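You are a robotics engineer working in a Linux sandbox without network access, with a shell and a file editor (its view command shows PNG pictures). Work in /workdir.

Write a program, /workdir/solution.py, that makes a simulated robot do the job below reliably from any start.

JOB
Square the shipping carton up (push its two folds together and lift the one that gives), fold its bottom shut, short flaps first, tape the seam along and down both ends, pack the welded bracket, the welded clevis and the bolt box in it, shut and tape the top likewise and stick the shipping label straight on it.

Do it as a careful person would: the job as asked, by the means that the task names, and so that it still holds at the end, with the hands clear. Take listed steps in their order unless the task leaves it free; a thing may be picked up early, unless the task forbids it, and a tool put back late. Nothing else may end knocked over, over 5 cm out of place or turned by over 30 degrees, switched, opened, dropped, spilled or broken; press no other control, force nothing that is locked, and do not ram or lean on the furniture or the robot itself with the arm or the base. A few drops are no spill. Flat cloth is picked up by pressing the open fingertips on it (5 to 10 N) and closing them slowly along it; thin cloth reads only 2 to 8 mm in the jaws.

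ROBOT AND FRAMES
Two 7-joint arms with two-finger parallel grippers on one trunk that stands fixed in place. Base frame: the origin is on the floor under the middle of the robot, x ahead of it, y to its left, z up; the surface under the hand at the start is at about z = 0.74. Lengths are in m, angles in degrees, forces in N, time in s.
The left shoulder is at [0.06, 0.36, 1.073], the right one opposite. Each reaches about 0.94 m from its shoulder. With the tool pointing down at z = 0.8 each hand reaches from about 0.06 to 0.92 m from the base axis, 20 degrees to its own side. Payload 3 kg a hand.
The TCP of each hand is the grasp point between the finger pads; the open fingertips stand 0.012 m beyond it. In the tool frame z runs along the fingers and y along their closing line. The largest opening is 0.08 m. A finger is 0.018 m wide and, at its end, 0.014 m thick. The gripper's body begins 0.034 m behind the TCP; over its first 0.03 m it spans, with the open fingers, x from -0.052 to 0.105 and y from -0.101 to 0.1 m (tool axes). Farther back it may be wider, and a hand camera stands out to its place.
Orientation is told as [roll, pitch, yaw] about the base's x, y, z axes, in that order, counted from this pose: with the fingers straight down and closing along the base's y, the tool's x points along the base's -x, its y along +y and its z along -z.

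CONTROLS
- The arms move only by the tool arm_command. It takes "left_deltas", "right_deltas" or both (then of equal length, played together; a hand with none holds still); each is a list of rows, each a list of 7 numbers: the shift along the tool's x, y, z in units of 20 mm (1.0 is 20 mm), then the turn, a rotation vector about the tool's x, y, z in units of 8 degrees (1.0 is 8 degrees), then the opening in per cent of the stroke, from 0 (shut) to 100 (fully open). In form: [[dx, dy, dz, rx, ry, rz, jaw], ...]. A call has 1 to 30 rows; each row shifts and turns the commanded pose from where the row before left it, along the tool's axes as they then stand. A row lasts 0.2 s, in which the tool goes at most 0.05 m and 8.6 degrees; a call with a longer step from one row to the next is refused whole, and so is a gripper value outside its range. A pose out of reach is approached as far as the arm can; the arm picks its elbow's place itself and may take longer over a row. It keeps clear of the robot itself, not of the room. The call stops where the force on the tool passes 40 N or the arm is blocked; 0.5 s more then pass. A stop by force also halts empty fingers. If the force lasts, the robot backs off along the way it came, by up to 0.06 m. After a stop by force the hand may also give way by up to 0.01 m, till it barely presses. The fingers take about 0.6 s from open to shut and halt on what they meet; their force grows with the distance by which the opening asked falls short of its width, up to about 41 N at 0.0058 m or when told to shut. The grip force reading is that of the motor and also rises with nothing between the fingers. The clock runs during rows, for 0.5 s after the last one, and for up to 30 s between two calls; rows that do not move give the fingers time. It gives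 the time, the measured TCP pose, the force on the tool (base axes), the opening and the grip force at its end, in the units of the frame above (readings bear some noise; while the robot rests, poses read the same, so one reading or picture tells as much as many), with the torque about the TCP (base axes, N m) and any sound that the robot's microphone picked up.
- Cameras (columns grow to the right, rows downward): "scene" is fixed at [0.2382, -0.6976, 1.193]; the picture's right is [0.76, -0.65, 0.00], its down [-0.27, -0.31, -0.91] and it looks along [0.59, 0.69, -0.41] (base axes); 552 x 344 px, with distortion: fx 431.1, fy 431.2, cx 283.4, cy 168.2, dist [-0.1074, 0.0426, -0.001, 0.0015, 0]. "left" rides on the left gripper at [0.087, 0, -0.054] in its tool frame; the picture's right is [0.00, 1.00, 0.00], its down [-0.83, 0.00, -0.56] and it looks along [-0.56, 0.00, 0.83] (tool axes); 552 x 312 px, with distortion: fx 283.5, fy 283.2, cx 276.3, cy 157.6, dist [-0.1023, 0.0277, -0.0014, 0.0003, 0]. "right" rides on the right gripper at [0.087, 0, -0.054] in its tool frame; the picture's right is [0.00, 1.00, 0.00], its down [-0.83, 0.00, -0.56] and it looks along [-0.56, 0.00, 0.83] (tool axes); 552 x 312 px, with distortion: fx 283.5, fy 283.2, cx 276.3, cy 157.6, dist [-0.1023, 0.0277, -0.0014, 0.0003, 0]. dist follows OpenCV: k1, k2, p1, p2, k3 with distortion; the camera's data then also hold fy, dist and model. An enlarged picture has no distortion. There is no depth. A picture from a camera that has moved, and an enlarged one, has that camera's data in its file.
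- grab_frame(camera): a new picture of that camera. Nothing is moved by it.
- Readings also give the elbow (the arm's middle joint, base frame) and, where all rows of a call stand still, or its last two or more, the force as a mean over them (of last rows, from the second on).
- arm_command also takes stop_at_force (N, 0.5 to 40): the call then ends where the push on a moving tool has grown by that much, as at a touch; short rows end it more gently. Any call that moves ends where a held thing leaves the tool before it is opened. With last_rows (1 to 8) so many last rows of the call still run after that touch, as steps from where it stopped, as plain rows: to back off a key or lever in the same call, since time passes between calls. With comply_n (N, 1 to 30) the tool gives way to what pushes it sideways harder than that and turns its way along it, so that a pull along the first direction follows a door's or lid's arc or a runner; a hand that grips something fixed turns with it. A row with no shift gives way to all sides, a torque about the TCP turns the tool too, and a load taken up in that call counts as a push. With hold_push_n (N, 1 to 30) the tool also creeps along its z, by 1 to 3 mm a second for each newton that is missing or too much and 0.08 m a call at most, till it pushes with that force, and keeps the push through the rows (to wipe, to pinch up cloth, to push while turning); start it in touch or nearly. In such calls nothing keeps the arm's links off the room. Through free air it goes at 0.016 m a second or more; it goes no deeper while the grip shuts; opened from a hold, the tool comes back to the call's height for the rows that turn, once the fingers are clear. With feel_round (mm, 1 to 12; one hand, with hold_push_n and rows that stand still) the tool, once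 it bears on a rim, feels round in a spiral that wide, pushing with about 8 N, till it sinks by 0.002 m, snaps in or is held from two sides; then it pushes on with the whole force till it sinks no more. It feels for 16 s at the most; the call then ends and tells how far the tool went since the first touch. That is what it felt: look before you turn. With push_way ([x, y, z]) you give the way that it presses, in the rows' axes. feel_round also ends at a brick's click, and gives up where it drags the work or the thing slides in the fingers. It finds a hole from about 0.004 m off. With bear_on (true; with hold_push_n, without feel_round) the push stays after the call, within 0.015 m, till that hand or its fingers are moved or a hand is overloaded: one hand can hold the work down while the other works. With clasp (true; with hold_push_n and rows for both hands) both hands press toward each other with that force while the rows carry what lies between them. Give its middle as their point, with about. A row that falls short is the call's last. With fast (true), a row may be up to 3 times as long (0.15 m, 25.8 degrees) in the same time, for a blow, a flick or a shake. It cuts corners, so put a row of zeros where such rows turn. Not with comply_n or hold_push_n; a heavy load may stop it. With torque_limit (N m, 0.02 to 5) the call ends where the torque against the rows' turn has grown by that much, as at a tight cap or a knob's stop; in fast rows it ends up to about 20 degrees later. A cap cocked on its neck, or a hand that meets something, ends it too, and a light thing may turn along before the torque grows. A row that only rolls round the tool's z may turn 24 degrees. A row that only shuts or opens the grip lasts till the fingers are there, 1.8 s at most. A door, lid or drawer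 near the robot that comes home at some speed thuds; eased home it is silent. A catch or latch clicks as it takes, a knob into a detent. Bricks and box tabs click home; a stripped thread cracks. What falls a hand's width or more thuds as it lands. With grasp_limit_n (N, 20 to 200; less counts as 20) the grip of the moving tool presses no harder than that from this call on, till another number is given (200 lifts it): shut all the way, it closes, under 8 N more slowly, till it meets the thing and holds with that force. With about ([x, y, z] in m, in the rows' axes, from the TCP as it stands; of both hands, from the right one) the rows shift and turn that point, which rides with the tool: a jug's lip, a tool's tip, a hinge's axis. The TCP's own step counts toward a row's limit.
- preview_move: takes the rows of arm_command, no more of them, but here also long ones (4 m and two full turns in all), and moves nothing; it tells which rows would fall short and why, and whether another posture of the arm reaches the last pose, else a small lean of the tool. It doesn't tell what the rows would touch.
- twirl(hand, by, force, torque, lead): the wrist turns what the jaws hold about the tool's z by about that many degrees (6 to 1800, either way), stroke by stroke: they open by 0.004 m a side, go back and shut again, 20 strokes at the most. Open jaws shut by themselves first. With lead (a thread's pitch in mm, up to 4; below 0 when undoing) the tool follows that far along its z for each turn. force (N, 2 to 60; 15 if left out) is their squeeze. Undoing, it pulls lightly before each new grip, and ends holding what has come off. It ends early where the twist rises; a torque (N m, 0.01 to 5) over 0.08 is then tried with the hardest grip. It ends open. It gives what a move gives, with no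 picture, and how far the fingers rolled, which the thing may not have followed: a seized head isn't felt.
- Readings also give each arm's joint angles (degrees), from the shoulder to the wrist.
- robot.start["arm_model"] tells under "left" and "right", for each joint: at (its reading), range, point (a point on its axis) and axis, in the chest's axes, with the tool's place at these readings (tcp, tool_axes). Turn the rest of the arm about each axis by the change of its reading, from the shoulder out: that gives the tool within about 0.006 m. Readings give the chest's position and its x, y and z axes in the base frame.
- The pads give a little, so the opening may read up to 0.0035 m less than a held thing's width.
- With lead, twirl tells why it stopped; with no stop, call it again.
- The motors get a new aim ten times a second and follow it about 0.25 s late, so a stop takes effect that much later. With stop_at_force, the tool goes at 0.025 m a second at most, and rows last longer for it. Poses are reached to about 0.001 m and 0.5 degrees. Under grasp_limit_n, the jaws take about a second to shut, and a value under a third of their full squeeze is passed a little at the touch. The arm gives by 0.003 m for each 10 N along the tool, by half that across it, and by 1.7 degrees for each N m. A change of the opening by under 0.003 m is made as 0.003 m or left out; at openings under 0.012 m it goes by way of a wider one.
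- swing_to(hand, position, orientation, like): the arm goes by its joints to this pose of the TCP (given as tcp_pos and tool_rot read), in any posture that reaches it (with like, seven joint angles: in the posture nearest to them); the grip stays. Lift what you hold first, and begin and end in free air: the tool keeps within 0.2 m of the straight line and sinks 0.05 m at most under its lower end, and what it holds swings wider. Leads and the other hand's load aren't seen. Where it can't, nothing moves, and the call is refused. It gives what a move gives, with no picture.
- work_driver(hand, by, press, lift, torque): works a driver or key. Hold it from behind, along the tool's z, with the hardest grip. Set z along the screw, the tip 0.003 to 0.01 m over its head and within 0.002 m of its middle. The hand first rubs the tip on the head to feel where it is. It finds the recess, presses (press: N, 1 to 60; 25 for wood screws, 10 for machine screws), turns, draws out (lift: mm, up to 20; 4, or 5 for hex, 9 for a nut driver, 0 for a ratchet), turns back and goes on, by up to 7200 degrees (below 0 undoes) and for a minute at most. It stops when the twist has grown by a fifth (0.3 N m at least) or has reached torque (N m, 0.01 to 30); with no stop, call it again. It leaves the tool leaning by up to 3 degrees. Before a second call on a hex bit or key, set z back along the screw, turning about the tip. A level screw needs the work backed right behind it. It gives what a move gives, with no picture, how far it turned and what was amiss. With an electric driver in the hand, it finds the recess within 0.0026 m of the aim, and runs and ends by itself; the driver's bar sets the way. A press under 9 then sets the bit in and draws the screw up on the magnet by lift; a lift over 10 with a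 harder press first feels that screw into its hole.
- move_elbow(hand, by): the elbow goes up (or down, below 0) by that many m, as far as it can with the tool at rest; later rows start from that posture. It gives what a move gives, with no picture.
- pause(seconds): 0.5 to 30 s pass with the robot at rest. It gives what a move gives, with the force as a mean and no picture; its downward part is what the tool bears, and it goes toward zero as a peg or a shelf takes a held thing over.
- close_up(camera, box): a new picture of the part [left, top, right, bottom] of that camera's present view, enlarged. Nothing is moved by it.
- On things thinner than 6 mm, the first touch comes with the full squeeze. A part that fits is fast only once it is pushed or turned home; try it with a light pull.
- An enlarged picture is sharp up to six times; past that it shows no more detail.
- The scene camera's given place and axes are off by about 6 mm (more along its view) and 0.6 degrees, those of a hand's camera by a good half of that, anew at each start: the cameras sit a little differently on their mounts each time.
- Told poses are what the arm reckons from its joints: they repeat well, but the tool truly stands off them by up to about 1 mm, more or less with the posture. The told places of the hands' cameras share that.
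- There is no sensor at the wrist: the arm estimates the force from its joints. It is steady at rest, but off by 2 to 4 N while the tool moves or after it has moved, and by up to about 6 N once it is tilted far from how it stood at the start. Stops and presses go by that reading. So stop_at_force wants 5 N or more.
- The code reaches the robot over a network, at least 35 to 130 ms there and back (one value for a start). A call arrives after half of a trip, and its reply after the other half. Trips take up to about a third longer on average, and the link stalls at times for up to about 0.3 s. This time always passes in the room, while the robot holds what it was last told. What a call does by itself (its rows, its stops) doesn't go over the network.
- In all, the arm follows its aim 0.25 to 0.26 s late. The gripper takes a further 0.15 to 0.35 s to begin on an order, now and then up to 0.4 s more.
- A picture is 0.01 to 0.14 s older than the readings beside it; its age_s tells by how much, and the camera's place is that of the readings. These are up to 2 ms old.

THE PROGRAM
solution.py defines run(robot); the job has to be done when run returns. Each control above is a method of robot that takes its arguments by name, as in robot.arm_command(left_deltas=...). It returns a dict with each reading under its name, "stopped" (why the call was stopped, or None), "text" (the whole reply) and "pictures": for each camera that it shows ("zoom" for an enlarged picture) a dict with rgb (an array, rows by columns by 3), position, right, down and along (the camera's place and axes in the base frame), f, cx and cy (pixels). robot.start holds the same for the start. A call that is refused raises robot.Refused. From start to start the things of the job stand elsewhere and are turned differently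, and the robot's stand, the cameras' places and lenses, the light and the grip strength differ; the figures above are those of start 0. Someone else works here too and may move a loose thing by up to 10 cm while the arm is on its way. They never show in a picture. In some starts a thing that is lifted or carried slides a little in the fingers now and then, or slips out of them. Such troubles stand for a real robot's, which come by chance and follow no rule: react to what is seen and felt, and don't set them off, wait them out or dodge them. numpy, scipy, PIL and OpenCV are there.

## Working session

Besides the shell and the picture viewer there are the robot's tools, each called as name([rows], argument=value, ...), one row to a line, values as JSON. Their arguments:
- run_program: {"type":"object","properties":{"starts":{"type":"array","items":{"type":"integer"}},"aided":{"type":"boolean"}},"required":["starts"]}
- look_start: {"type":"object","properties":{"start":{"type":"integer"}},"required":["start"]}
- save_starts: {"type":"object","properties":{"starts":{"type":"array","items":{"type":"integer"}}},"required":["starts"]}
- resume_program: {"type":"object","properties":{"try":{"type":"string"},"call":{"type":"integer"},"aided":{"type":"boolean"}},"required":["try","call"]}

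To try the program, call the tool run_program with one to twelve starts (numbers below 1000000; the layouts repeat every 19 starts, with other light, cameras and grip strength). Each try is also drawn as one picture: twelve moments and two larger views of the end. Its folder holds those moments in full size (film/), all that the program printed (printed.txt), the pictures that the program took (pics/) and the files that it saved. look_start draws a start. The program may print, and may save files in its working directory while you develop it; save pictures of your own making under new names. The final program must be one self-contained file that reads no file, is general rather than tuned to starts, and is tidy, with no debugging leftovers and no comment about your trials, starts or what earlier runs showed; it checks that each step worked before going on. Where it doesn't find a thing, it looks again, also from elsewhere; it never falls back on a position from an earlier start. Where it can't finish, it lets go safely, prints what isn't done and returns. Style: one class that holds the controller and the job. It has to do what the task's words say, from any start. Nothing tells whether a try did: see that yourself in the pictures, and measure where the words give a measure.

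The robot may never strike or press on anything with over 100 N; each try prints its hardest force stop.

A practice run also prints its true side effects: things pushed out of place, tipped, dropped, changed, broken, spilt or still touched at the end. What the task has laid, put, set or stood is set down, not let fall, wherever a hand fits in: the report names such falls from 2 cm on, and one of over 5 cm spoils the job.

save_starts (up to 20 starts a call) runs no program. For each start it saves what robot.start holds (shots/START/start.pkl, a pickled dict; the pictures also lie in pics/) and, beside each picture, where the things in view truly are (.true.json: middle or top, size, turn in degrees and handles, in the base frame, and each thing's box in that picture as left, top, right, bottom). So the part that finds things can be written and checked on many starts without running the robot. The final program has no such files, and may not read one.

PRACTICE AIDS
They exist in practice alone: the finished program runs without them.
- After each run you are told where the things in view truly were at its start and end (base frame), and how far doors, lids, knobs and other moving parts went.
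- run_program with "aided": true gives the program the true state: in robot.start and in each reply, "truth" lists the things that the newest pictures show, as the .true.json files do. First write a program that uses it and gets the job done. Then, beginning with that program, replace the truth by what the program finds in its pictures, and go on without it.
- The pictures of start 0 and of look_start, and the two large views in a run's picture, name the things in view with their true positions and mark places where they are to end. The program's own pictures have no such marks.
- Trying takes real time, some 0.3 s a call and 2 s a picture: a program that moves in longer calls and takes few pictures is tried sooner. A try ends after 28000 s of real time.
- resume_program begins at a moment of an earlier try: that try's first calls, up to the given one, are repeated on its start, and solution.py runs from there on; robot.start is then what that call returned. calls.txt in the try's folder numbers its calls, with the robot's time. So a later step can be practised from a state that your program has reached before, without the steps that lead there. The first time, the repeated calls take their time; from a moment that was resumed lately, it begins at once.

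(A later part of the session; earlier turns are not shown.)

```bash
cd /workdir; wc -l src/*; cat dev/build.sh; cat dev/cfg.sh
```

```text
  191 src/a_geometry.py
  179 src/b_motion.py
  211 src/c_vision.py
  103 src/d_find.py
  123 src/e_parts.py
  493 src/f_job.py
 1300 total
#!/bin/bash
# build.sh [final] ; dev builds read the experiment (def exp) from dev/exp.py
cd /workdir; cat src/[a-z]_*.py > solution.py
[ "$1" = final ] || cat dev/hook.py dev/exp.py >> solution.py
python3 -m py_compile solution.py
#!/bin/bash
# cfg.sh first last [rundir] : writes cfg, builds, prints the call to resume from
cd /workdir
if [ -n "$3" ]; then d=$(ls -d runs/$3* | head -1); echo "{\"first\":$1,\"last\":$2,\"state\":\"/workdir/$d/state$1.pkl\"}" > out/cfg.json; python3 -c "import pickle;print('$d call',pickle.load(open('$d/state$1.pkl','rb'))['n'])"; else echo "{\"first\":$1,\"last\":$2}" > out/cfg.json; fi
dev/build.sh
```

```bash
cd /workdir; cat src/a_*.py src/b_*.py
```

```text
"""Makes up a shipping carton, packs it, seals it and labels it, with two arms and their hand cameras.

A pose is (position, rotation matrix) of a TCP in the base frame; lengths are in m, angles in degrees.
Things are found by fitting the outline of a few convex solids to a colour in the pictures.
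"""
from contextlib import suppress

import cv2
import numpy as np
from scipy.spatial.transform import Rotation

UP = np.array([0.0, 0.0, 1.0])
SIGN = {"left": 1, "right": -1}
OTHER = {"left": "right", "right": "left"}
TOOL_DOWN = np.diag([-1.0, 1.0, -1.0])
CAMERA_PLACE = np.array([0.087, 0.0, -0.054])
CAMERA_TILT = 34.0
TABLE = 0.74

# The carton: hinge lines, board, and the height of its middle on open flaps and on its shut bottom.
LENGTH, WIDTH, FLAP, BOARD = 0.22, 0.15, 0.075, 0.0035
SHORT_HINGE, LONG_HINGE = 0.047, 0.051
ON_FLAPS, ON_BOTTOM = TABLE + 0.126, TABLE + 0.052

# The tape gun: where it is gripped (its own frame), the lean at which the handle's tail bears on the hand, so
# that the head can't sag, and the roller and the blade from the grip (toward the tail, toward the roll).
GUN_GRIP, GUN_LEAN = np.array([-0.042, -0.017, 0.029]), 19
ROLLER, BLADE, ROLLER_RADIUS = np.array([-0.184, -0.0335]), np.array([-0.1735, -0.0085]), 0.012

# The label is three stiff panels long; the feeder's place is that of the label's middle on it.
PANEL, LABEL_HEIGHT = 0.038, 0.075

# The parts: the width that is gripped, and the TCP's height for a deep grip and for one by the very top.
PARTS = {"bracket": (0.006, 0.768, 0.783), "clevis": (0.027, 0.768, 0.784), "bolt box": (0.045, 0.762, 0.777)}

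# Colours as (log red/green, log blue/green) against the table's grey.
TINTS = {"card": (0.17, -0.25), "tape": (0.45, -0.72), "gun": (0.8, 0.0),
         "bracket": (-0.42, 0.52), "clevis": (0.16, -0.95), "bolt box": (-0.42, -0.28)}


def cos(degrees):
    return np.cos(np.radians(degrees))


def sin(degrees):
    return np.sin(np.radians(degrees))


def way(azimuth):
    return np.array([cos(azimuth), sin(azimuth), 0.0])


def bearing(vector):
    return np.degrees(np.arctan2(vector[1], vector[0]))


def wrap(angle, period=360.0):
    return (angle + period / 2) % period - period / 2


def turn(axis, degrees):
    return Rotation.from_rotvec(axis * np.radians(degrees)).as_matrix()


def axes(x, z):
    return np.column_stack([x, np.cross(z, x), z])


def hand(azimuth, lean=0.0):
    """Fingers down with the camera toward azimuth; the wrist then leans toward the camera's side."""
    return turn(way(azimuth + 90), lean) @ axes(way(azimuth), -UP)


def touch(rotation, point, normal, finger=0, half_opening=0.04):
    """The pose whose fingertips (or the one finger +1 or -1) just meet a face with this outward normal."""
    x, y, _ = np.tanh(8 * rotation.T @ normal)
    tip = [-0.009 * x, finger * (half_opening + 0.007) - abs(finger) * 0.007 * y, 0.012]
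    return point - rotation @ tip, rotation


def shifted(pose, vector):
    return pose[0] + vector, pose[1]


def raised(pose, height):
    return shifted(pose, UP * height)


def clasp(centre, azimuth, gap, roll, lean):
    """Both hands' poses with their fingertips gap to either side of centre, rolled about the line between them."""
    return [touch(turn(way(azimuth), roll) @ hand(azimuth + (0 if sign * lean > 0 else 180), lean),
                  centre + sign * gap * way(azimuth), sign * way(azimuth)) for sign in SIGN.values()]


def on_flap(hinge, outward, angle, radius, gap):
    """A point gap off the outer face of a flap that is turned inward by angle, and that face's normal."""
    normal = outward * cos(angle) + UP * sin(angle)
    return hinge + radius * (UP * cos(angle) - outward * sin(angle)) + normal * (BOARD / 2 + gap), normal


def pinch(hinge, heading, pitch, short):
    """Fingers that close in an upright plane, pitched down, with their tips short of a label's first hinge."""
    along = way(heading) * cos(pitch) - UP * sin(pitch)
    return hinge - (short + 0.012) * along, axes(way(heading + 90), along)


def viewpoint(target, azimuth, tilt, distance):
    """The pose whose camera looks at target from that side, tilted that far from straight above."""
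    rotation = hand(azimuth, tilt - CAMERA_TILT)
    return target + distance * (way(azimuth) * sin(tilt) + UP * cos(tilt)) - rotation @ CAMERA_PLACE, rotation


def block(xs, ys, zs):
    return np.array([(x, y, z) for x in xs for y in ys for z in zs], float)


def disc(x, y, radius, zs):
    return np.array([(x + radius * cos(a), y + radius * sin(a), z) for a in range(0, 360, 20) for z in zs])


def placed(solids, place, height=TABLE):
    """The solids put at place = (x, y, heading, ...)."""
    rotation = turn(UP, place[2])
    return [solid @ rotation.T + [place[0], place[1], height] for solid in solids]


def carton_shape(shear, flaps, lower):
    """Walls and flaps about the carton's middle; flaps (far, left, near, right) and lower are turned inward."""
    end, side = way(0) * LENGTH / 2, way(shear) * WIDTH / 2
    corners = [end - side, end + side, side - end, -end - side, end - side]
    solids = []
    for k, (a, b) in enumerate(zip(corners, corners[1:])):
        length, hinge = np.linalg.norm(b - a), (SHORT_HINGE, LONG_HINGE)[k % 2]
        along = (b - a) / length
        out = np.cross(along, UP)
        solids.append(a + block((0, length), (0, BOARD), (-hinge, hinge)) @ [along, out, UP])
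        flap = block((0.003, length - 0.003), (-BOARD / 2, BOARD / 2), (0, FLAP))
        for up, angle in ((UP, flaps[k]), (-UP, lower)):
            frame = [along, out * cos(angle) + up * sin(angle), up * cos(angle) - out * sin(angle)]
            solids.append(a + up * hinge + out * BOARD / 2 + flap @ frame)
    return solids


def lying_carton(place):
    """The carton on a long wall; place is (x, y, heading, shear), and a shear of 2 degrees is flat."""
    solids = [solid @ turn(way(0), 90).T for solid in carton_shape(place[3], (0, 0, 0, 0), 0)]
    return placed(solids, place, TABLE + BOARD + WIDTH / 2 * sin(place[3]))


def lug(ys):
    outline = [(-0.022, 0.0045), (0.022, 0.0045)] + [(0.0137 * cos(a), 0.027 + 0.0137 * sin(a)) for a in range(20, 161, 35)]
    return np.array([(x, y, z) for x, z in outline for y in ys])


SHAPES = {
    "bracket": [block((-0.04, 0.04), (-0.025, 0.025), (0, 0.006)), block((-0.04, 0.04), (-0.003, 0.003), (0, 0.038))],
    "clevis": [block((-0.033, 0.033), (-0.024, 0.024), (0, 0.0045)), lug((-0.0135, -0.008)), lug((0.008, 0.0135))],
    "bolt box": [block((-0.035, 0.035), (-0.0225, 0.0225), (0, 0.032))],
    "gun": [np.vstack([block((-0.1515, -0.024), (-0.0272, -0.0072), (0.015, 0.0425)),
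                       block((-0.1515, -0.024), (-0.0247, -0.0097), (0.0125, 0.045))]),
            disc(0.0365, 0.0095, 0.0363, (0.053, 0.055))],
    "feeder": [block((-0.0237, 0.084), (-0.0587, 0.0587), (0, 0.0715))],
    "label": [block((-1.5 * PANEL, 1.5 * PANEL), (-PANEL, PANEL), (0, 0.0003))],
}

# Boxes round the things, and round the carton: lying, on its flaps, and on its bottom with the long flaps spread.
BOUNDS = {**SHAPES, "feeder": [*SHAPES["feeder"], block((-1.5 * PANEL, 0), (-PANEL, PANEL), (0.07, LABEL_HEIGHT + 0.002))],
          "gun": [SHAPES["gun"][0], disc(0.0365, 0.0095, 0.05, (0, 0.058)), block((0.08, 0.154), (-0.063, -0.01), (0, 0.058))]}
CARTON_BOUNDS = {None: [block((-0.187, 0.187), (-0.127, 0.127), (0, 0.012))],
                 ON_FLAPS: [block((-0.116, 0.116), (-0.081, 0.081), (0, 0.254))],
                 ON_BOTTOM: [block((-0.116, 0.116), (-0.081, 0.081), (0, 0.18)), block((-0.11, 0.11), (-0.153, 0.153), (0, 0.125))]}


def hand_shape(opening):
    """Two fingers, body, camera, the box opposite the camera, and wrist, in the tool frame."""
    half = opening / 2
    fingers = [np.vstack([block((-0.009, 0.009), (s * half, s * (half + 0.014)), [0.012]),
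                          block((-0.011, 0.011), (s * half, s * (half + 0.028)), [-0.034])]) for s in (1, -1)]
    return fingers + [block((-0.022, 0.022), (-0.101, 0.101), (-0.105, -0.034)),
                      block((0.07, 0.105), (-0.014, 0.014), (-0.072, -0.036)),
                      block((-0.052, -0.02), (-0.022, 0.022), (-0.08, -0.042)),
                      disc(0, 0, 0.055, (-0.26, -0.105))]


def hand_points(pose, opening):
    """Points all over the hand at this pose."""
    shares = np.linspace(0, 1, 9)[:, None, None, None]
    points = [(shares * solid[:, None] + (1 - shares) * solid).reshape(-1, 3) for solid in hand_shape(opening)[:5]]
    return np.vstack(points) @ pose[1].T + pose[0]


class Packer:
    """The controller and the job."""

    def __init__(self, robot):
        self.robot = robot
        self.state = robot.start
        self.aim = {side: self.pose(side) for side in SIGN}
        self.jaw = {side: 100.0 for side in SIGN}
        self.mount = {side: np.zeros(6) for side in SIGN}
        self.grey = {}
        self.front_edge, self.left_edge, self.midway = 0.5, 0.62, 0.0
        self.places = {}
        self.level = None
        self.carried = None
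        self.tipped = set()

    # ------------------------------------------------------------------ moving

    def pose(self, side):
        rotation = Rotation.from_euler("xyz", self.state[side + "_tool_rot"], degrees=True).as_matrix()
        return np.array(self.state[side + "_tcp_pos"]), rotation @ TOOL_DOWN

    def force(self, side):
        return np.array(self.state[side + "_force"])

    def move(self, routes, step=0.045, **options):
        """Plays each hand's poses together, in rows of at most step; True if a touch that was asked for ended it."""
        rows = {side: [] for side in routes}
        for poses in zip(*routes.values()):
            legs = {}
            for side, (position, rotation) in zip(routes, poses):
                start, facing = self.aim[side]
                legs[side] = position - start, Rotation.from_matrix(facing.T @ rotation).as_rotvec(), facing
                self.aim[side] = position, rotation
            count = int(np.ceil(max(max(np.linalg.norm(shift) / step, np.linalg.norm(spin) / np.radians(8.4), 0.5)
                                    for shift, spin, _ in legs.values()) - 1e-6))
            for side, (shift, spin, facing) in legs.items():
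                for i in range(count):
                    local = (facing @ Rotation.from_rotvec(spin * i / count).as_matrix()).T @ shift
                    rows[side].append([*(local / count / 0.02).tolist(), *(np.degrees(spin) / count / 8).tolist(),
                                       float(self.jaw[side])])
        for first in range(0, max(map(len, rows.values())), 30):
            self.state = self.robot.arm_command(**{side + "_deltas": rows[side][first:first + 30] for side in rows}, **options)
            if self.state["stopped"] or "out of reach" in self.state["text"]:
                short = max(np.linalg.norm(self.pose(side)[0] - self.aim[side][0]) for side in routes)
                self.aim.update({side: self.pose(side) for side in (SIGN if self.state["stopped"] else routes)})
                if self.state["stopped"] and "stop_at_force" in options:
                    return True
                if self.state["stopped"] or short > 0.01:
                    raise RuntimeError(self.state["stopped"] or "a pose is out of reach")
        return False

    def go(self, side, *poses, jaw=None, **options):
        if jaw is not None:
            self.jaw[side] = jaw
        return self.move({side: poses}, **options)

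    def go_both(self, *pairs, jaw=None, **options):
        if jaw is not None:
            self.jaw = dict.fromkeys(SIGN, jaw)
        return self.move(dict(zip(SIGN, zip(*pairs))), **options)

    def shift(self, side, vector, **options):
        return self.go(side, shifted(self.aim[side], vector), **options)

    def grip(self, side, jaw):
        self.go(side, self.aim[side], jaw=jaw)
        return self.state[side + "_width"]

    @staticmethod
    def wrist_angle(side, rotation):
        """The camera's azimuth, counted on within the range that this wrist turns through."""
        middle = 180 - 55 * SIGN[side]
        return middle + wrap(bearing(rotation[:, 0]) - middle)

    def reaches(self, side, pose, margin=0.0):
        arm = pose[0] - 0.207 * pose[1][:, 2] - [0.06, 0.36 * SIGN[side], 1.073]
        twist = self.wrist_angle(side, pose[1]) - bearing(arm) - (180 - 45 * SIGN[side])
        return np.linalg.norm(arm) < 0.785 - margin and abs(twist) < 145 and pose[0][1] * SIGN[side] > margin - 0.3

    def travel(self, goals, height=1.05, **options):
        """Up to a free height, across while the wrist turns the way it can, and on to each goal."""
        routes = {}
        for side, goal in goals.items():
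            start = self.aim[side]
            first, last = (raised(pose, max(0.0, height - pose[0][2])) for pose in (start, goal))
            begin, end = self.wrist_angle(side, start[1]), self.wrist_angle(side, goal[1])
            spin = Rotation.from_matrix(turn(UP, begin - end) @ goal[1] @ start[1].T).as_rotvec()
            across = [(first[0] + (last[0] - first[0]) * t,
                       turn(UP, (end - begin) * t) @ Rotation.from_rotvec(spin * t).as_matrix() @ start[1]) for t in (0.5, 1)]
            routes[side] = [first, *across, goal]
        self.move(routes, **options)

    def rest(self, *sides):
        """Takes the hands out of the way and their elbows back up."""
        spots = {side: (np.array([0.5, 0.5 * SIGN[side], 1.07]), hand(180)) for side in sides}
        spots = {side: spot for side, spot in spots.items() if np.linalg.norm(spot[0] - self.aim[side][0]) > 0.01}
        if spots:
            self.travel(spots)
        for side in sides:
            if abs(self.state[side + "_joint angles"][2]) > 25:
                with suppress(self.robot.Refused):
                    self.state = self.robot.swing_to(hand=side, position=self.aim[side][0].tolist(), orientation=[0.0, 0.0, 0.0],
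                                                     like=[-15.0 * SIGN[side], -12.0, 0.0, 135.0, 0.0, 60.0, -15.0 * SIGN[side]])
                self.aim[side] = self.pose(side)

    def press(self, side, pose, force):
        """Sinks from a pose that is in touch till the hand presses down with about this force; gives the depth."""
        depth = 0.0
        for _ in range(3):
            missing = force - self.force(side)[2]
            if abs(missing) < 2:
                break
            depth = np.clip(depth + missing / 2800, -0.012, 0.014)
            self.go(side, raised(pose, -depth), step=0.003)
        return depth

    def set_down(self, pose):
        """Lowers the carried thing onto the work top and draws the hand up from it."""
        side = self.carried[0]
        self.go(side, raised(pose, 0.012), step=0.02)
        self.go(side, raised(pose, -0.001), stop_at_force=8)
        self.carried = None
        self.grip(side, min(100, (self.state[side + "_width"] + 0.026) / 0.0008))
        self.shift(side, UP * 0.1)

    def let_go(self):
        """Puts back what is still carried, opens the hands a little and draws them up from whatever they touch."""
        self.state = self.robot.pause(seconds=0.8)
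        self.aim = {side: self.pose(side) for side in SIGN}
        if self.carried:
            side, name, grasp = self.carried
            with suppress(RuntimeError):
                if self.state[side + "_width"] > 0.002:
                    self.shift(side, UP * max(0.03, 1.05 + 0.1 * (name == "gun") - self.aim[side][0][2]), step=0.02)
                    self.travel({side: raised(grasp, 0.05)}, step=0.03)
                    self.set_down(grasp)
            if self.carried:
                self.places[name], self.carried = np.array([*self.pose(side)[0][:2], self.places[name][2]]), None
        for side in SIGN:
            with suppress(RuntimeError):
                self.grip(side, min(100, self.state[side + "_width"] / 0.0008 + 25))
        for side in SIGN:
            with suppress(RuntimeError):
                self.shift(side, -0.02 * self.aim[side][1][:, 2], step=0.01)
                self.shift(side, UP * max(0.0, 1.03 - self.aim[side][0][2]), step=0.03)
        for side in (*SIGN, *SIGN):
            with suppress(RuntimeError):
                self.rest(side)

    def repeat(self, action, done, tries=4):
        """Does the action till done() finds that it has worked."""
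        reason = "it has no effect"
        for _ in range(tries):
            try:
                action()
            except (RuntimeError, self.robot.Refused) as trouble:
                reason = str(trouble)
                self.let_go()
            if done():
                return
        raise RuntimeError(reason)

    def view_pose(self, side, target, azimuth, tilt, distance):
        """A viewpoint on target; where it is too far for the arm, a more slanting one from nearer the shoulder."""
        target = np.array([*target, TABLE][:3])
        toward = azimuth + wrap(bearing([0.06, 0.36 * SIGN[side]] - target[:2]) - azimuth)
        for share in np.arange(0, 1.01, 0.05):
            pose = viewpoint(target, azimuth + (toward - azimuth) * share, tilt + 35 * share, distance + 0.15 * share)
            if self.reaches(side, pose, 0.01):
                break
        return pose

    def look(self, height=1.05, **wishes):
        """Views for each hand's (target, azimuth, tilt, distance)."""
        self.travel({side: self.view_pose(side, *wish) for side, wish in wishes.items()}, height)
        self.aim.update({side: self.pose(side) for side in wishes if np.linalg.norm(self.pose(side)[0] - self.aim[side][0]) > 0.0025})
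        return [self.shoot(side) for side in wishes]
```

```bash
cd /workdir; cat src/c_*.py src/d_*.py
```

```text
    # ------------------------------------------------------------------ seeing

    def shoot(self, side):
        """A new picture of that hand's camera: undistorted, as tint and light, with the hands masked out."""
        picture = self.robot.grab_frame(camera=side)["pictures"][side]
        lens = np.array([[picture["f"], 0, picture["cx"]], [0, picture.get("fy", picture["f"]), picture["cy"]], [0, 0, 1]])
        rgb = cv2.undistort(np.asarray(picture["rgb"], np.float32), lens, np.array(picture.get("dist", [0.0] * 5)))
        rgb = cv2.GaussianBlur(rgb, (0, 0), 0.8) + 4
        light = rgb[..., 1]
        tint = np.log(rgb[..., ::2] / light[..., None])
        if side not in self.grey:
            table = (light > np.median(light)) & (np.abs(tint - [0.03, -0.07]).max(axis=2) < 0.16)
            self.grey[side] = np.median(tint[table], axis=0), np.median(light[table])
        view = {"side": side, "lens": lens, "origin": np.array(picture["position"]),
                "axes": np.column_stack([picture["right"], picture["down"], picture["along"]]),
                "tint": tint - self.grey[side][0], "light": light / self.grey[side][1]}
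        hands = []
        for each in SIGN:
            position, rotation = self.pose(each)
            solids = hand_shape(self.state[each + "_width"])[:2 if each == side else None]
            hands += [solid @ rotation.T + position for solid in solids]
        view["open"] = cv2.dilate(self.paint(view, hands), np.ones((13, 13))) == 0
        return view

    def camera(self, view, mount=None):
        """The true place and axes of a view's camera; mount is its shift and turn on the hand."""
        mount = self.mount[view["side"]] if mount is None else mount
        return view["origin"] + view["axes"] @ mount[:3], view["axes"] @ Rotation.from_rotvec(mount[3:]).as_matrix()

    def project(self, view, points, mount=None):
        origin, frame = self.camera(view, mount)
        local = (points - origin) @ frame @ view["lens"].T
        return local[..., :2] / np.maximum(local[..., 2:], 0.02)

    def ground(self, view, pixel, height):
        """The point at that height which shows in this pixel."""
        origin, frame = self.camera(view)
        ray = frame @ np.linalg.solve(view["lens"], [pixel[0], pixel[1], 1.0])
        return origin + ray * (height - origin[2]) / min(ray[2], -1e-3)

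    def paint(self, view, solids):
        """The pixels that the solids cover."""
        canvas = np.zeros(view["light"].shape, np.uint8)
        origin, frame = self.camera(view)
        for solid in solids:
            if ((solid - origin) @ frame[:, 2]).min() > 0.005:
                hull = cv2.convexHull((self.project(view, solid) * 8).astype(np.int32))
                cv2.fillConvexPoly(canvas, hull, 1, shift=3)
        return canvas

    def sample(self, view, image, points):
        """The image's values at these points of the room; nan where they are out of sight."""
        pixels = self.project(view, points).astype(np.float32).reshape(-1, points.shape[-2], 2)
        image = np.where(view["open"], image, np.nan).astype(np.float32)
        return cv2.remap(image, pixels, None, cv2.INTER_LINEAR, borderValue=np.nan).reshape(points.shape[:-1])

    def colour(self, view, name):
        """How much each pixel looks like the named thing, from 0 to 1."""
        if name not in view:
            tint, light = view["tint"], view["light"]
            if name == "feeder":
                share = (0.9 - light) / 0.5 * (np.abs(cv2.blur(tint, (3, 3)) - [-0.08, 0.19]).max(axis=2) < 0.14)
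            elif name == "label":
                share = cv2.morphologyEx((light - 0.3) / 0.6 * (tint[..., 1] > -0.1), cv2.MORPH_CLOSE, np.ones((5, 5)))
            else:
                r, b = TINTS[name]
                size = np.hypot(r, b)
                along, aside = tint @ [r / size, b / size], tint @ [b / size, -r / size]
                share = along / size * (np.abs(aside) < 0.08 + 0.25 * along)
            share = np.clip(share, 0, 1).astype(np.float32)
            if name not in ("card", "tape", "label"):
                inside = np.zeros(share.shape, np.uint8)
                for outline in self.blobs(share * view["open"]):
                    cv2.fillPoly(inside, [cv2.convexHull(outline) if name in ("bolt box", "feeder") else outline], 1)
                share = np.maximum(share, cv2.erode(inside, np.ones((5, 5))))
            view[name] = share
        return view[name]

    @staticmethod
    def blobs(share):
        outlines = cv2.findContours((share > 0.5).astype(np.uint8), cv2.RETR_EXTERNAL, cv2.CHAIN_APPROX_SIMPLE)[0]
        return sorted((o for o in outlines if cv2.contourArea(o) > 80), key=cv2.contourArea, reverse=True)

    def cover(self, views, name, solids):
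        """Pixels of the solids that show the colour, less those that don't."""
        return sum(((2 * self.colour(view, name) - 1) * view["open"])[self.paint(view, solids) > 0].sum() for view in views)

    @staticmethod
    def silhouette(pixels, sizes):
        """Points along the outer outline of projected solids, as weights on their corners, with outward normals."""
        hulls = []
        for start, size in zip(np.cumsum([0] + sizes), sizes):
            first = start + cv2.convexHull(pixels[start:start + size].astype(np.float32), returnPoints=False).ravel()
            second = np.roll(first, -1)
            step = pixels[second] - pixels[first]
            length = np.linalg.norm(step, axis=1) + 1e-9
            normal = step[:, ::-1] * [1, -1] / length[:, None]
            hulls.append((first, second, length, normal))
        first, second, length, normal = (np.concatenate(part) for part in zip(*hulls))
        counts = np.minimum(np.round(length / 4), 150).astype(int)
        edge = np.repeat(np.arange(len(first)), counts)
        share = (np.arange(len(edge)) - np.repeat(np.cumsum(counts) - counts, counts) + 0.5) / counts[edge]
        weights = np.zeros((len(edge), len(pixels)))
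        weights[np.arange(len(edge)), first[edge]] = 1 - share
        weights[np.arange(len(edge)), second[edge]] = share
        beyond = weights @ pixels + 0.4 * normal[edge]
        outer = np.ones(len(edge), bool)
        for corners, _, _, normals in hulls:
            outer &= (beyond @ normals.T - (pixels[corners] * normals).sum(axis=1)).max(axis=1) > 0
        return weights[outer], normal[edge][outer]

    def edges(self, view, name, points, normals, reach):
        """For each outline point: is it in sight, how far out the colour ends, and how clear that edge is."""
        offsets = np.arange(-reach - 3, reach + 4)
        grid = (points[:, None] + normals[:, None] * offsets[:, None]).astype(np.float32)
        profile = cv2.remap(self.colour(view, name), grid, None, cv2.INTER_LINEAR)
        free = cv2.remap(view["open"].astype(np.float32), grid, None, cv2.INTER_NEAREST)
        windows = np.lib.stride_tricks.sliding_window_view(profile, 7, axis=1)
        fall = windows @ [0.2, 0.4, 0.4, 0, -0.4, -0.4, -0.2] * free[:, :-6] * free[:, 6:]
        best = (fall * np.exp(-0.5 * (offsets[3:-3] / reach) ** 2)).argmax(axis=1)
        rows = np.arange(len(points))
        window = windows[rows, best]
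        high, low = window[:, :3].max(axis=1), window[:, 4:].min(axis=1)
        fine = np.clip((window[:, 1:6] - low[:, None]) / (high - low + 1e-3)[:, None], 0, 1).sum(axis=1) - 2.5
        return free[:, reach] * free[:, reach + 6] > 0, best - reach + fine, fall[rows, best]

    def fit(self, views, name, model, guess, spread, calibrate=False):
        """The model's values that lay its outline on the colour's edges, and the share of the outline that matches."""
        count = len(guess)
        if calibrate:
            guess, spread = [*guess, *np.zeros(12)], [*spread, *np.tile([0.004] * 3 + [0.006] * 3, 2)]
        guess, spread = np.array(guess, float), np.array(spread, float)
        values, match = guess.copy(), 0.0
        for reach in (20, 12, 8, 5, 3, 3):
            trials = values + np.vstack([0 * spread, np.diag(spread) * 0.01])
            shapes = [model(trial[:count]) for trial in trials]
            matrix, target, seen, hits = [np.eye(len(values))], [(guess - values) / spread], 0, 0
            for view in views:
                at = count + 6 * (view["side"] == "right")
                pixels = np.array([self.project(view, np.vstack(shape), trial[at:at + 6] if calibrate else None)
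                                   for shape, trial in zip(shapes, trials)])
                weights, normals = self.silhouette(pixels[0], [len(solid) for solid in shapes[0]])
                if not len(weights):
                    continue
                visible, miss, clear = self.edges(view, name, weights @ pixels[0], normals, reach)
                good = visible & (clear > 0.35)
                trust = 0.4 * good / np.sqrt(1 + (3 * miss / reach) ** 2)
                slopes = ((weights @ (pixels[1:] - pixels[0])) * normals).sum(axis=2).T / 0.01
                matrix.append(slopes * trust[:, None])
                target.append(miss * trust)
                seen, hits = seen + visible.sum(), hits + (good & (np.abs(miss) < 2)).sum()
            values = values + spread * np.linalg.lstsq(np.vstack(matrix), np.concatenate(target), rcond=None)[0]
            match = hits / max(seen, 25)
        return values, match

    def search(self, views, name, model, guesses, spread, keep=3):
        """Fits the few guesses that cover the colour best; gives the best fit."""
        guesses = sorted(guesses, key=lambda guess: -self.cover(views, name, model(guess)))[:keep]
        fits = [self.fit(views, name, model, guess, spread) for guess in guesses]
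        return max(fits, key=lambda found: found[1] * max(self.cover(views, name, model(found[0])), 1), default=(None, 0.0))

    def spots(self, views, name, height):
        """Where the colour's larger blobs lie on the work top."""
        found = []
        for view in views:
            for outline in self.blobs(self.colour(view, name) * view["open"])[:6]:
                moments = cv2.moments(outline)
                point = self.ground(view, (moments["m10"] / moments["m00"], moments["m01"] / moments["m00"]), height)
                if 0.45 < point[0] < 1.0 and -0.9 < point[1] < self.left_edge + 0.02:
                    found.append(point)
        return found

    def spot(self, views, name):
        """The place (x, y, heading) of a part, the gun or the feeder in these views, or None."""
        middle, headings = {"gun": ((0.035, 0.009, 0.056), range(-180, 180, 10)),
                            "feeder": ((0.03, 0, 0.05), range(-40, 41, 20))}.get(name, ((0, 0, 0.018), range(0, 180, 15)))
        guesses = [(*(point - turn(UP, heading) @ middle)[:2], heading)
                   for point in self.spots(views, name, TABLE + middle[2]) for heading in headings]
        place, match = self.search(views, name, lambda p: placed(SHAPES[name], p), guesses, (0.03, 0.03, 20))
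        self.tipped.discard(name)
        if name in PARTS and name in self.places and match < 0.68:
            return self.spot_tipped(views, name)
        return place if match > 0.5 else None

    def spot_tipped(self, views, name):
        """The middle and the long way of a part that shows whole near its last place but doesn't stand upright."""
        for view in views:
            for outline in self.blobs(self.colour(view, name) * view["open"])[:3]:
                points = np.float32([self.ground(view, pixel, TABLE + 0.02)[:2] for pixel in outline[:, 0]])
                middle, size, heading = cv2.minAreaRect(points)
                if 0.04 < max(size) < 0.13 and min(size) > 0.02 and np.hypot(*(middle - self.places[name][:2])) < 0.25:
                    self.tipped.add(name)
                    return np.array([*middle, heading + 90 * (size[0] < size[1])])
        return None

    def spot_flat(self, views):
        """The place of the flat carton in these views, or None."""
        guesses = [(point[0], point[1] + shift, heading, 2.0) for point in self.spots(views, "card", TABLE + 0.01)
                   for heading in range(-135, -44, 10) for shift in (-0.04, 0, 0.04)]
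        place, match = self.search(views, "card", lying_carton, guesses, (0.05, 0.05, 15, 0.05))
        return place if match > 0.55 else None

    def table_edge(self, views, inward, offsets, stretch):
        """The offset along inward of the straight line, beside the given stretch, where the bright top begins."""
        lines = offsets[:, None, None] * inward + stretch[:, None] * np.abs(np.cross(UP, inward)) + UP * TABLE
        steps = np.hstack([np.log(self.sample(view, view["light"], lines + inward * 0.007)
                                  / self.sample(view, view["light"], lines - inward * 0.007)) for view in views])
        rise = np.clip(np.nan_to_num(steps), -0.25, 0.25).sum(axis=1) / (np.isfinite(steps).sum(axis=1) + 10)
        rise = np.convolve(rise, np.hanning(9), "same")
        return offsets[rise.argmax()]

    # ------------------------------------------------------------------ finding

    def scan(self):
        """Views of the whole work top, a pair at a time."""
        for left, right, azimuth in ((0.12, -0.4, 180), (-0.02, -0.62, 160), (0.3, -0.15, 200), (0.12, -0.4, 130)):
            yield self.look(left=((0.72, left), azimuth, 22, 0.45), right=((0.72, right), 360 - azimuth, 22, 0.45))

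    def find(self, name, side):
        """Looks for a thing where it was last seen, and then everywhere; notes its place."""
        if name != "gun":
            self.rest(OTHER[side])
        for _ in range(3):
            if name in self.places:
                x, y, heading = self.places[name]
                wish = {"gun": ((x - 0.02, y, TABLE + 0.03), 260 + heading, 20, 0.26),
                        "feeder": ((x, y, TABLE + 0.07), 180 + heading, 35, 0.25)}.get(name, ((x, y), 180, 20, 0.28))
                place = self.spot(self.look(**{side: wish}), name)
                if place is not None:
                    self.places[name] = place
                    if np.hypot(place[0] - x, place[1] - y) < 0.03:
                        return place
                    continue
            self.places[name] = self.find_anywhere(name, lambda views: self.spot(views, name))
        raise RuntimeError(f"the {name} can't be made out")

    @staticmethod
    def first_sight(name, sights):
        for place in sights:
            if place is not None:
                return place
        raise RuntimeError(f"the {name} isn't to be seen")

    def find_anywhere(self, name, spot):
        return self.first_sight(name, map(spot, self.scan()))

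    def view_lying(self):
        x, y = self.places["carton"][:2]
        return self.look(left=((x, y + 0.13), 90, 35, 0.4), right=((x, y - 0.08), 290, 30, 0.38))

    def find_lying(self):
        """Notes the place and the shear of the carton while it lies on a long wall."""
        for _ in range(2):
            views = self.view_lying()
            x, y, heading, _ = self.places["carton"]
            guesses = [(x + dx, y + dy, heading, shear) for dx in (-0.06, 0, 0.06) for dy in (-0.06, 0, 0.06)
                       for shear in (2, 25, 50, 80)]
            place, match = self.search(views, "card", lying_carton, [self.places["carton"], *guesses], (0.04, 0.04, 10, 15))
            if match > 0.6:
                self.places["carton"] = place
                return place
            self.places["carton"] = self.find_anywhere("carton", self.spot_flat)
        raise RuntimeError("the lying carton can't be made out")

    def standing_carton(self, values):
        """The upright carton; values are x, y, heading, shear and the upper flaps' angles (far, left, near, right)."""
        return placed(carton_shape(values[3], values[4:], 0 if self.level == ON_FLAPS else 90), values, self.level)

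    def view_standing(self, slant, sides):
        return self.look(**{side: (self.at(0, 0, -0.03), 190 - 90 * SIGN[side] + slant, 45, 0.4) for side in sides})

    def find_standing(self, shorts, *longs, sides=SIGN):
        """Notes the place of the upright carton, whose flaps should stand about at these angles; gives their angles."""
        x, y, heading = self.places["carton"][:3]
        guesses = [(x + dx, y + dy, heading + turned, 90, shorts, angle, shorts, angle) for angle in longs
                   for dx in (0, -0.05, 0.05) for dy in (0, -0.05, 0.05) for turned in (0, -20, 20)]
        views = []
        for slant in (0, 35, -35):
            views += self.view_standing(slant, sides)
            values, match = self.search(views, "card", self.standing_carton, guesses, (0.03, 0.03, 10, 4, 15, 15, 15, 15))
            if match > 0.65 and len(views) > 1:
                self.places["carton"] = values[:4]
                return values[4:]
        raise RuntimeError("the upright carton can't be made out")

    def at(self, x, y, h=0.0):
        """The point x along the upright carton, y to its left and h over its long hinges."""
        east, north, heading = self.places["carton"][:3]
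        return np.array([east, north, self.level + LONG_HINGE + h]) + way(heading) * x + way(heading + 90) * y

    @property
    def heading(self):
        return self.places["carton"][2]

    def survey(self):
        """Finds the work top's edges and all things, and learns from the flat carton how the cameras sit."""
        views = next(self.scan())
        self.front_edge = self.table_edge(views, way(0), np.arange(0.44, 0.62, 0.002), np.arange(-0.5, 0.25, 0.01))
        self.left_edge = -self.table_edge(views, way(-90), np.arange(-0.58, -0.15, 0.002), np.arange(0.58, 0.86, 0.01))
        flat = self.spot_flat(views)
        self.places["carton"] = self.find_anywhere("carton", self.spot_flat) if flat is None else flat
        views += self.view_lying()
        values, match = self.fit(views, "card", lying_carton, self.places["carton"], (0.03, 0.03, 5, 0.05), calibrate=True)
        if match > 0.6:
            self.places["carton"], self.mount["left"], self.mount["right"] = values[:4], values[4:10], values[10:]
        for name in ("gun", "feeder", *PARTS):
            place = self.spot(views, name)
            if place is None:
                self.find(name, "right" if name == "gun" else "left")
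            else:
                self.places[name] = place
        gun, feeder = (np.vstack(placed(BOUNDS[name], self.places[name]))[:, 1] for name in ("gun", "feeder"))
        self.midway = (gun.max() + feeder.min()) / 2
```

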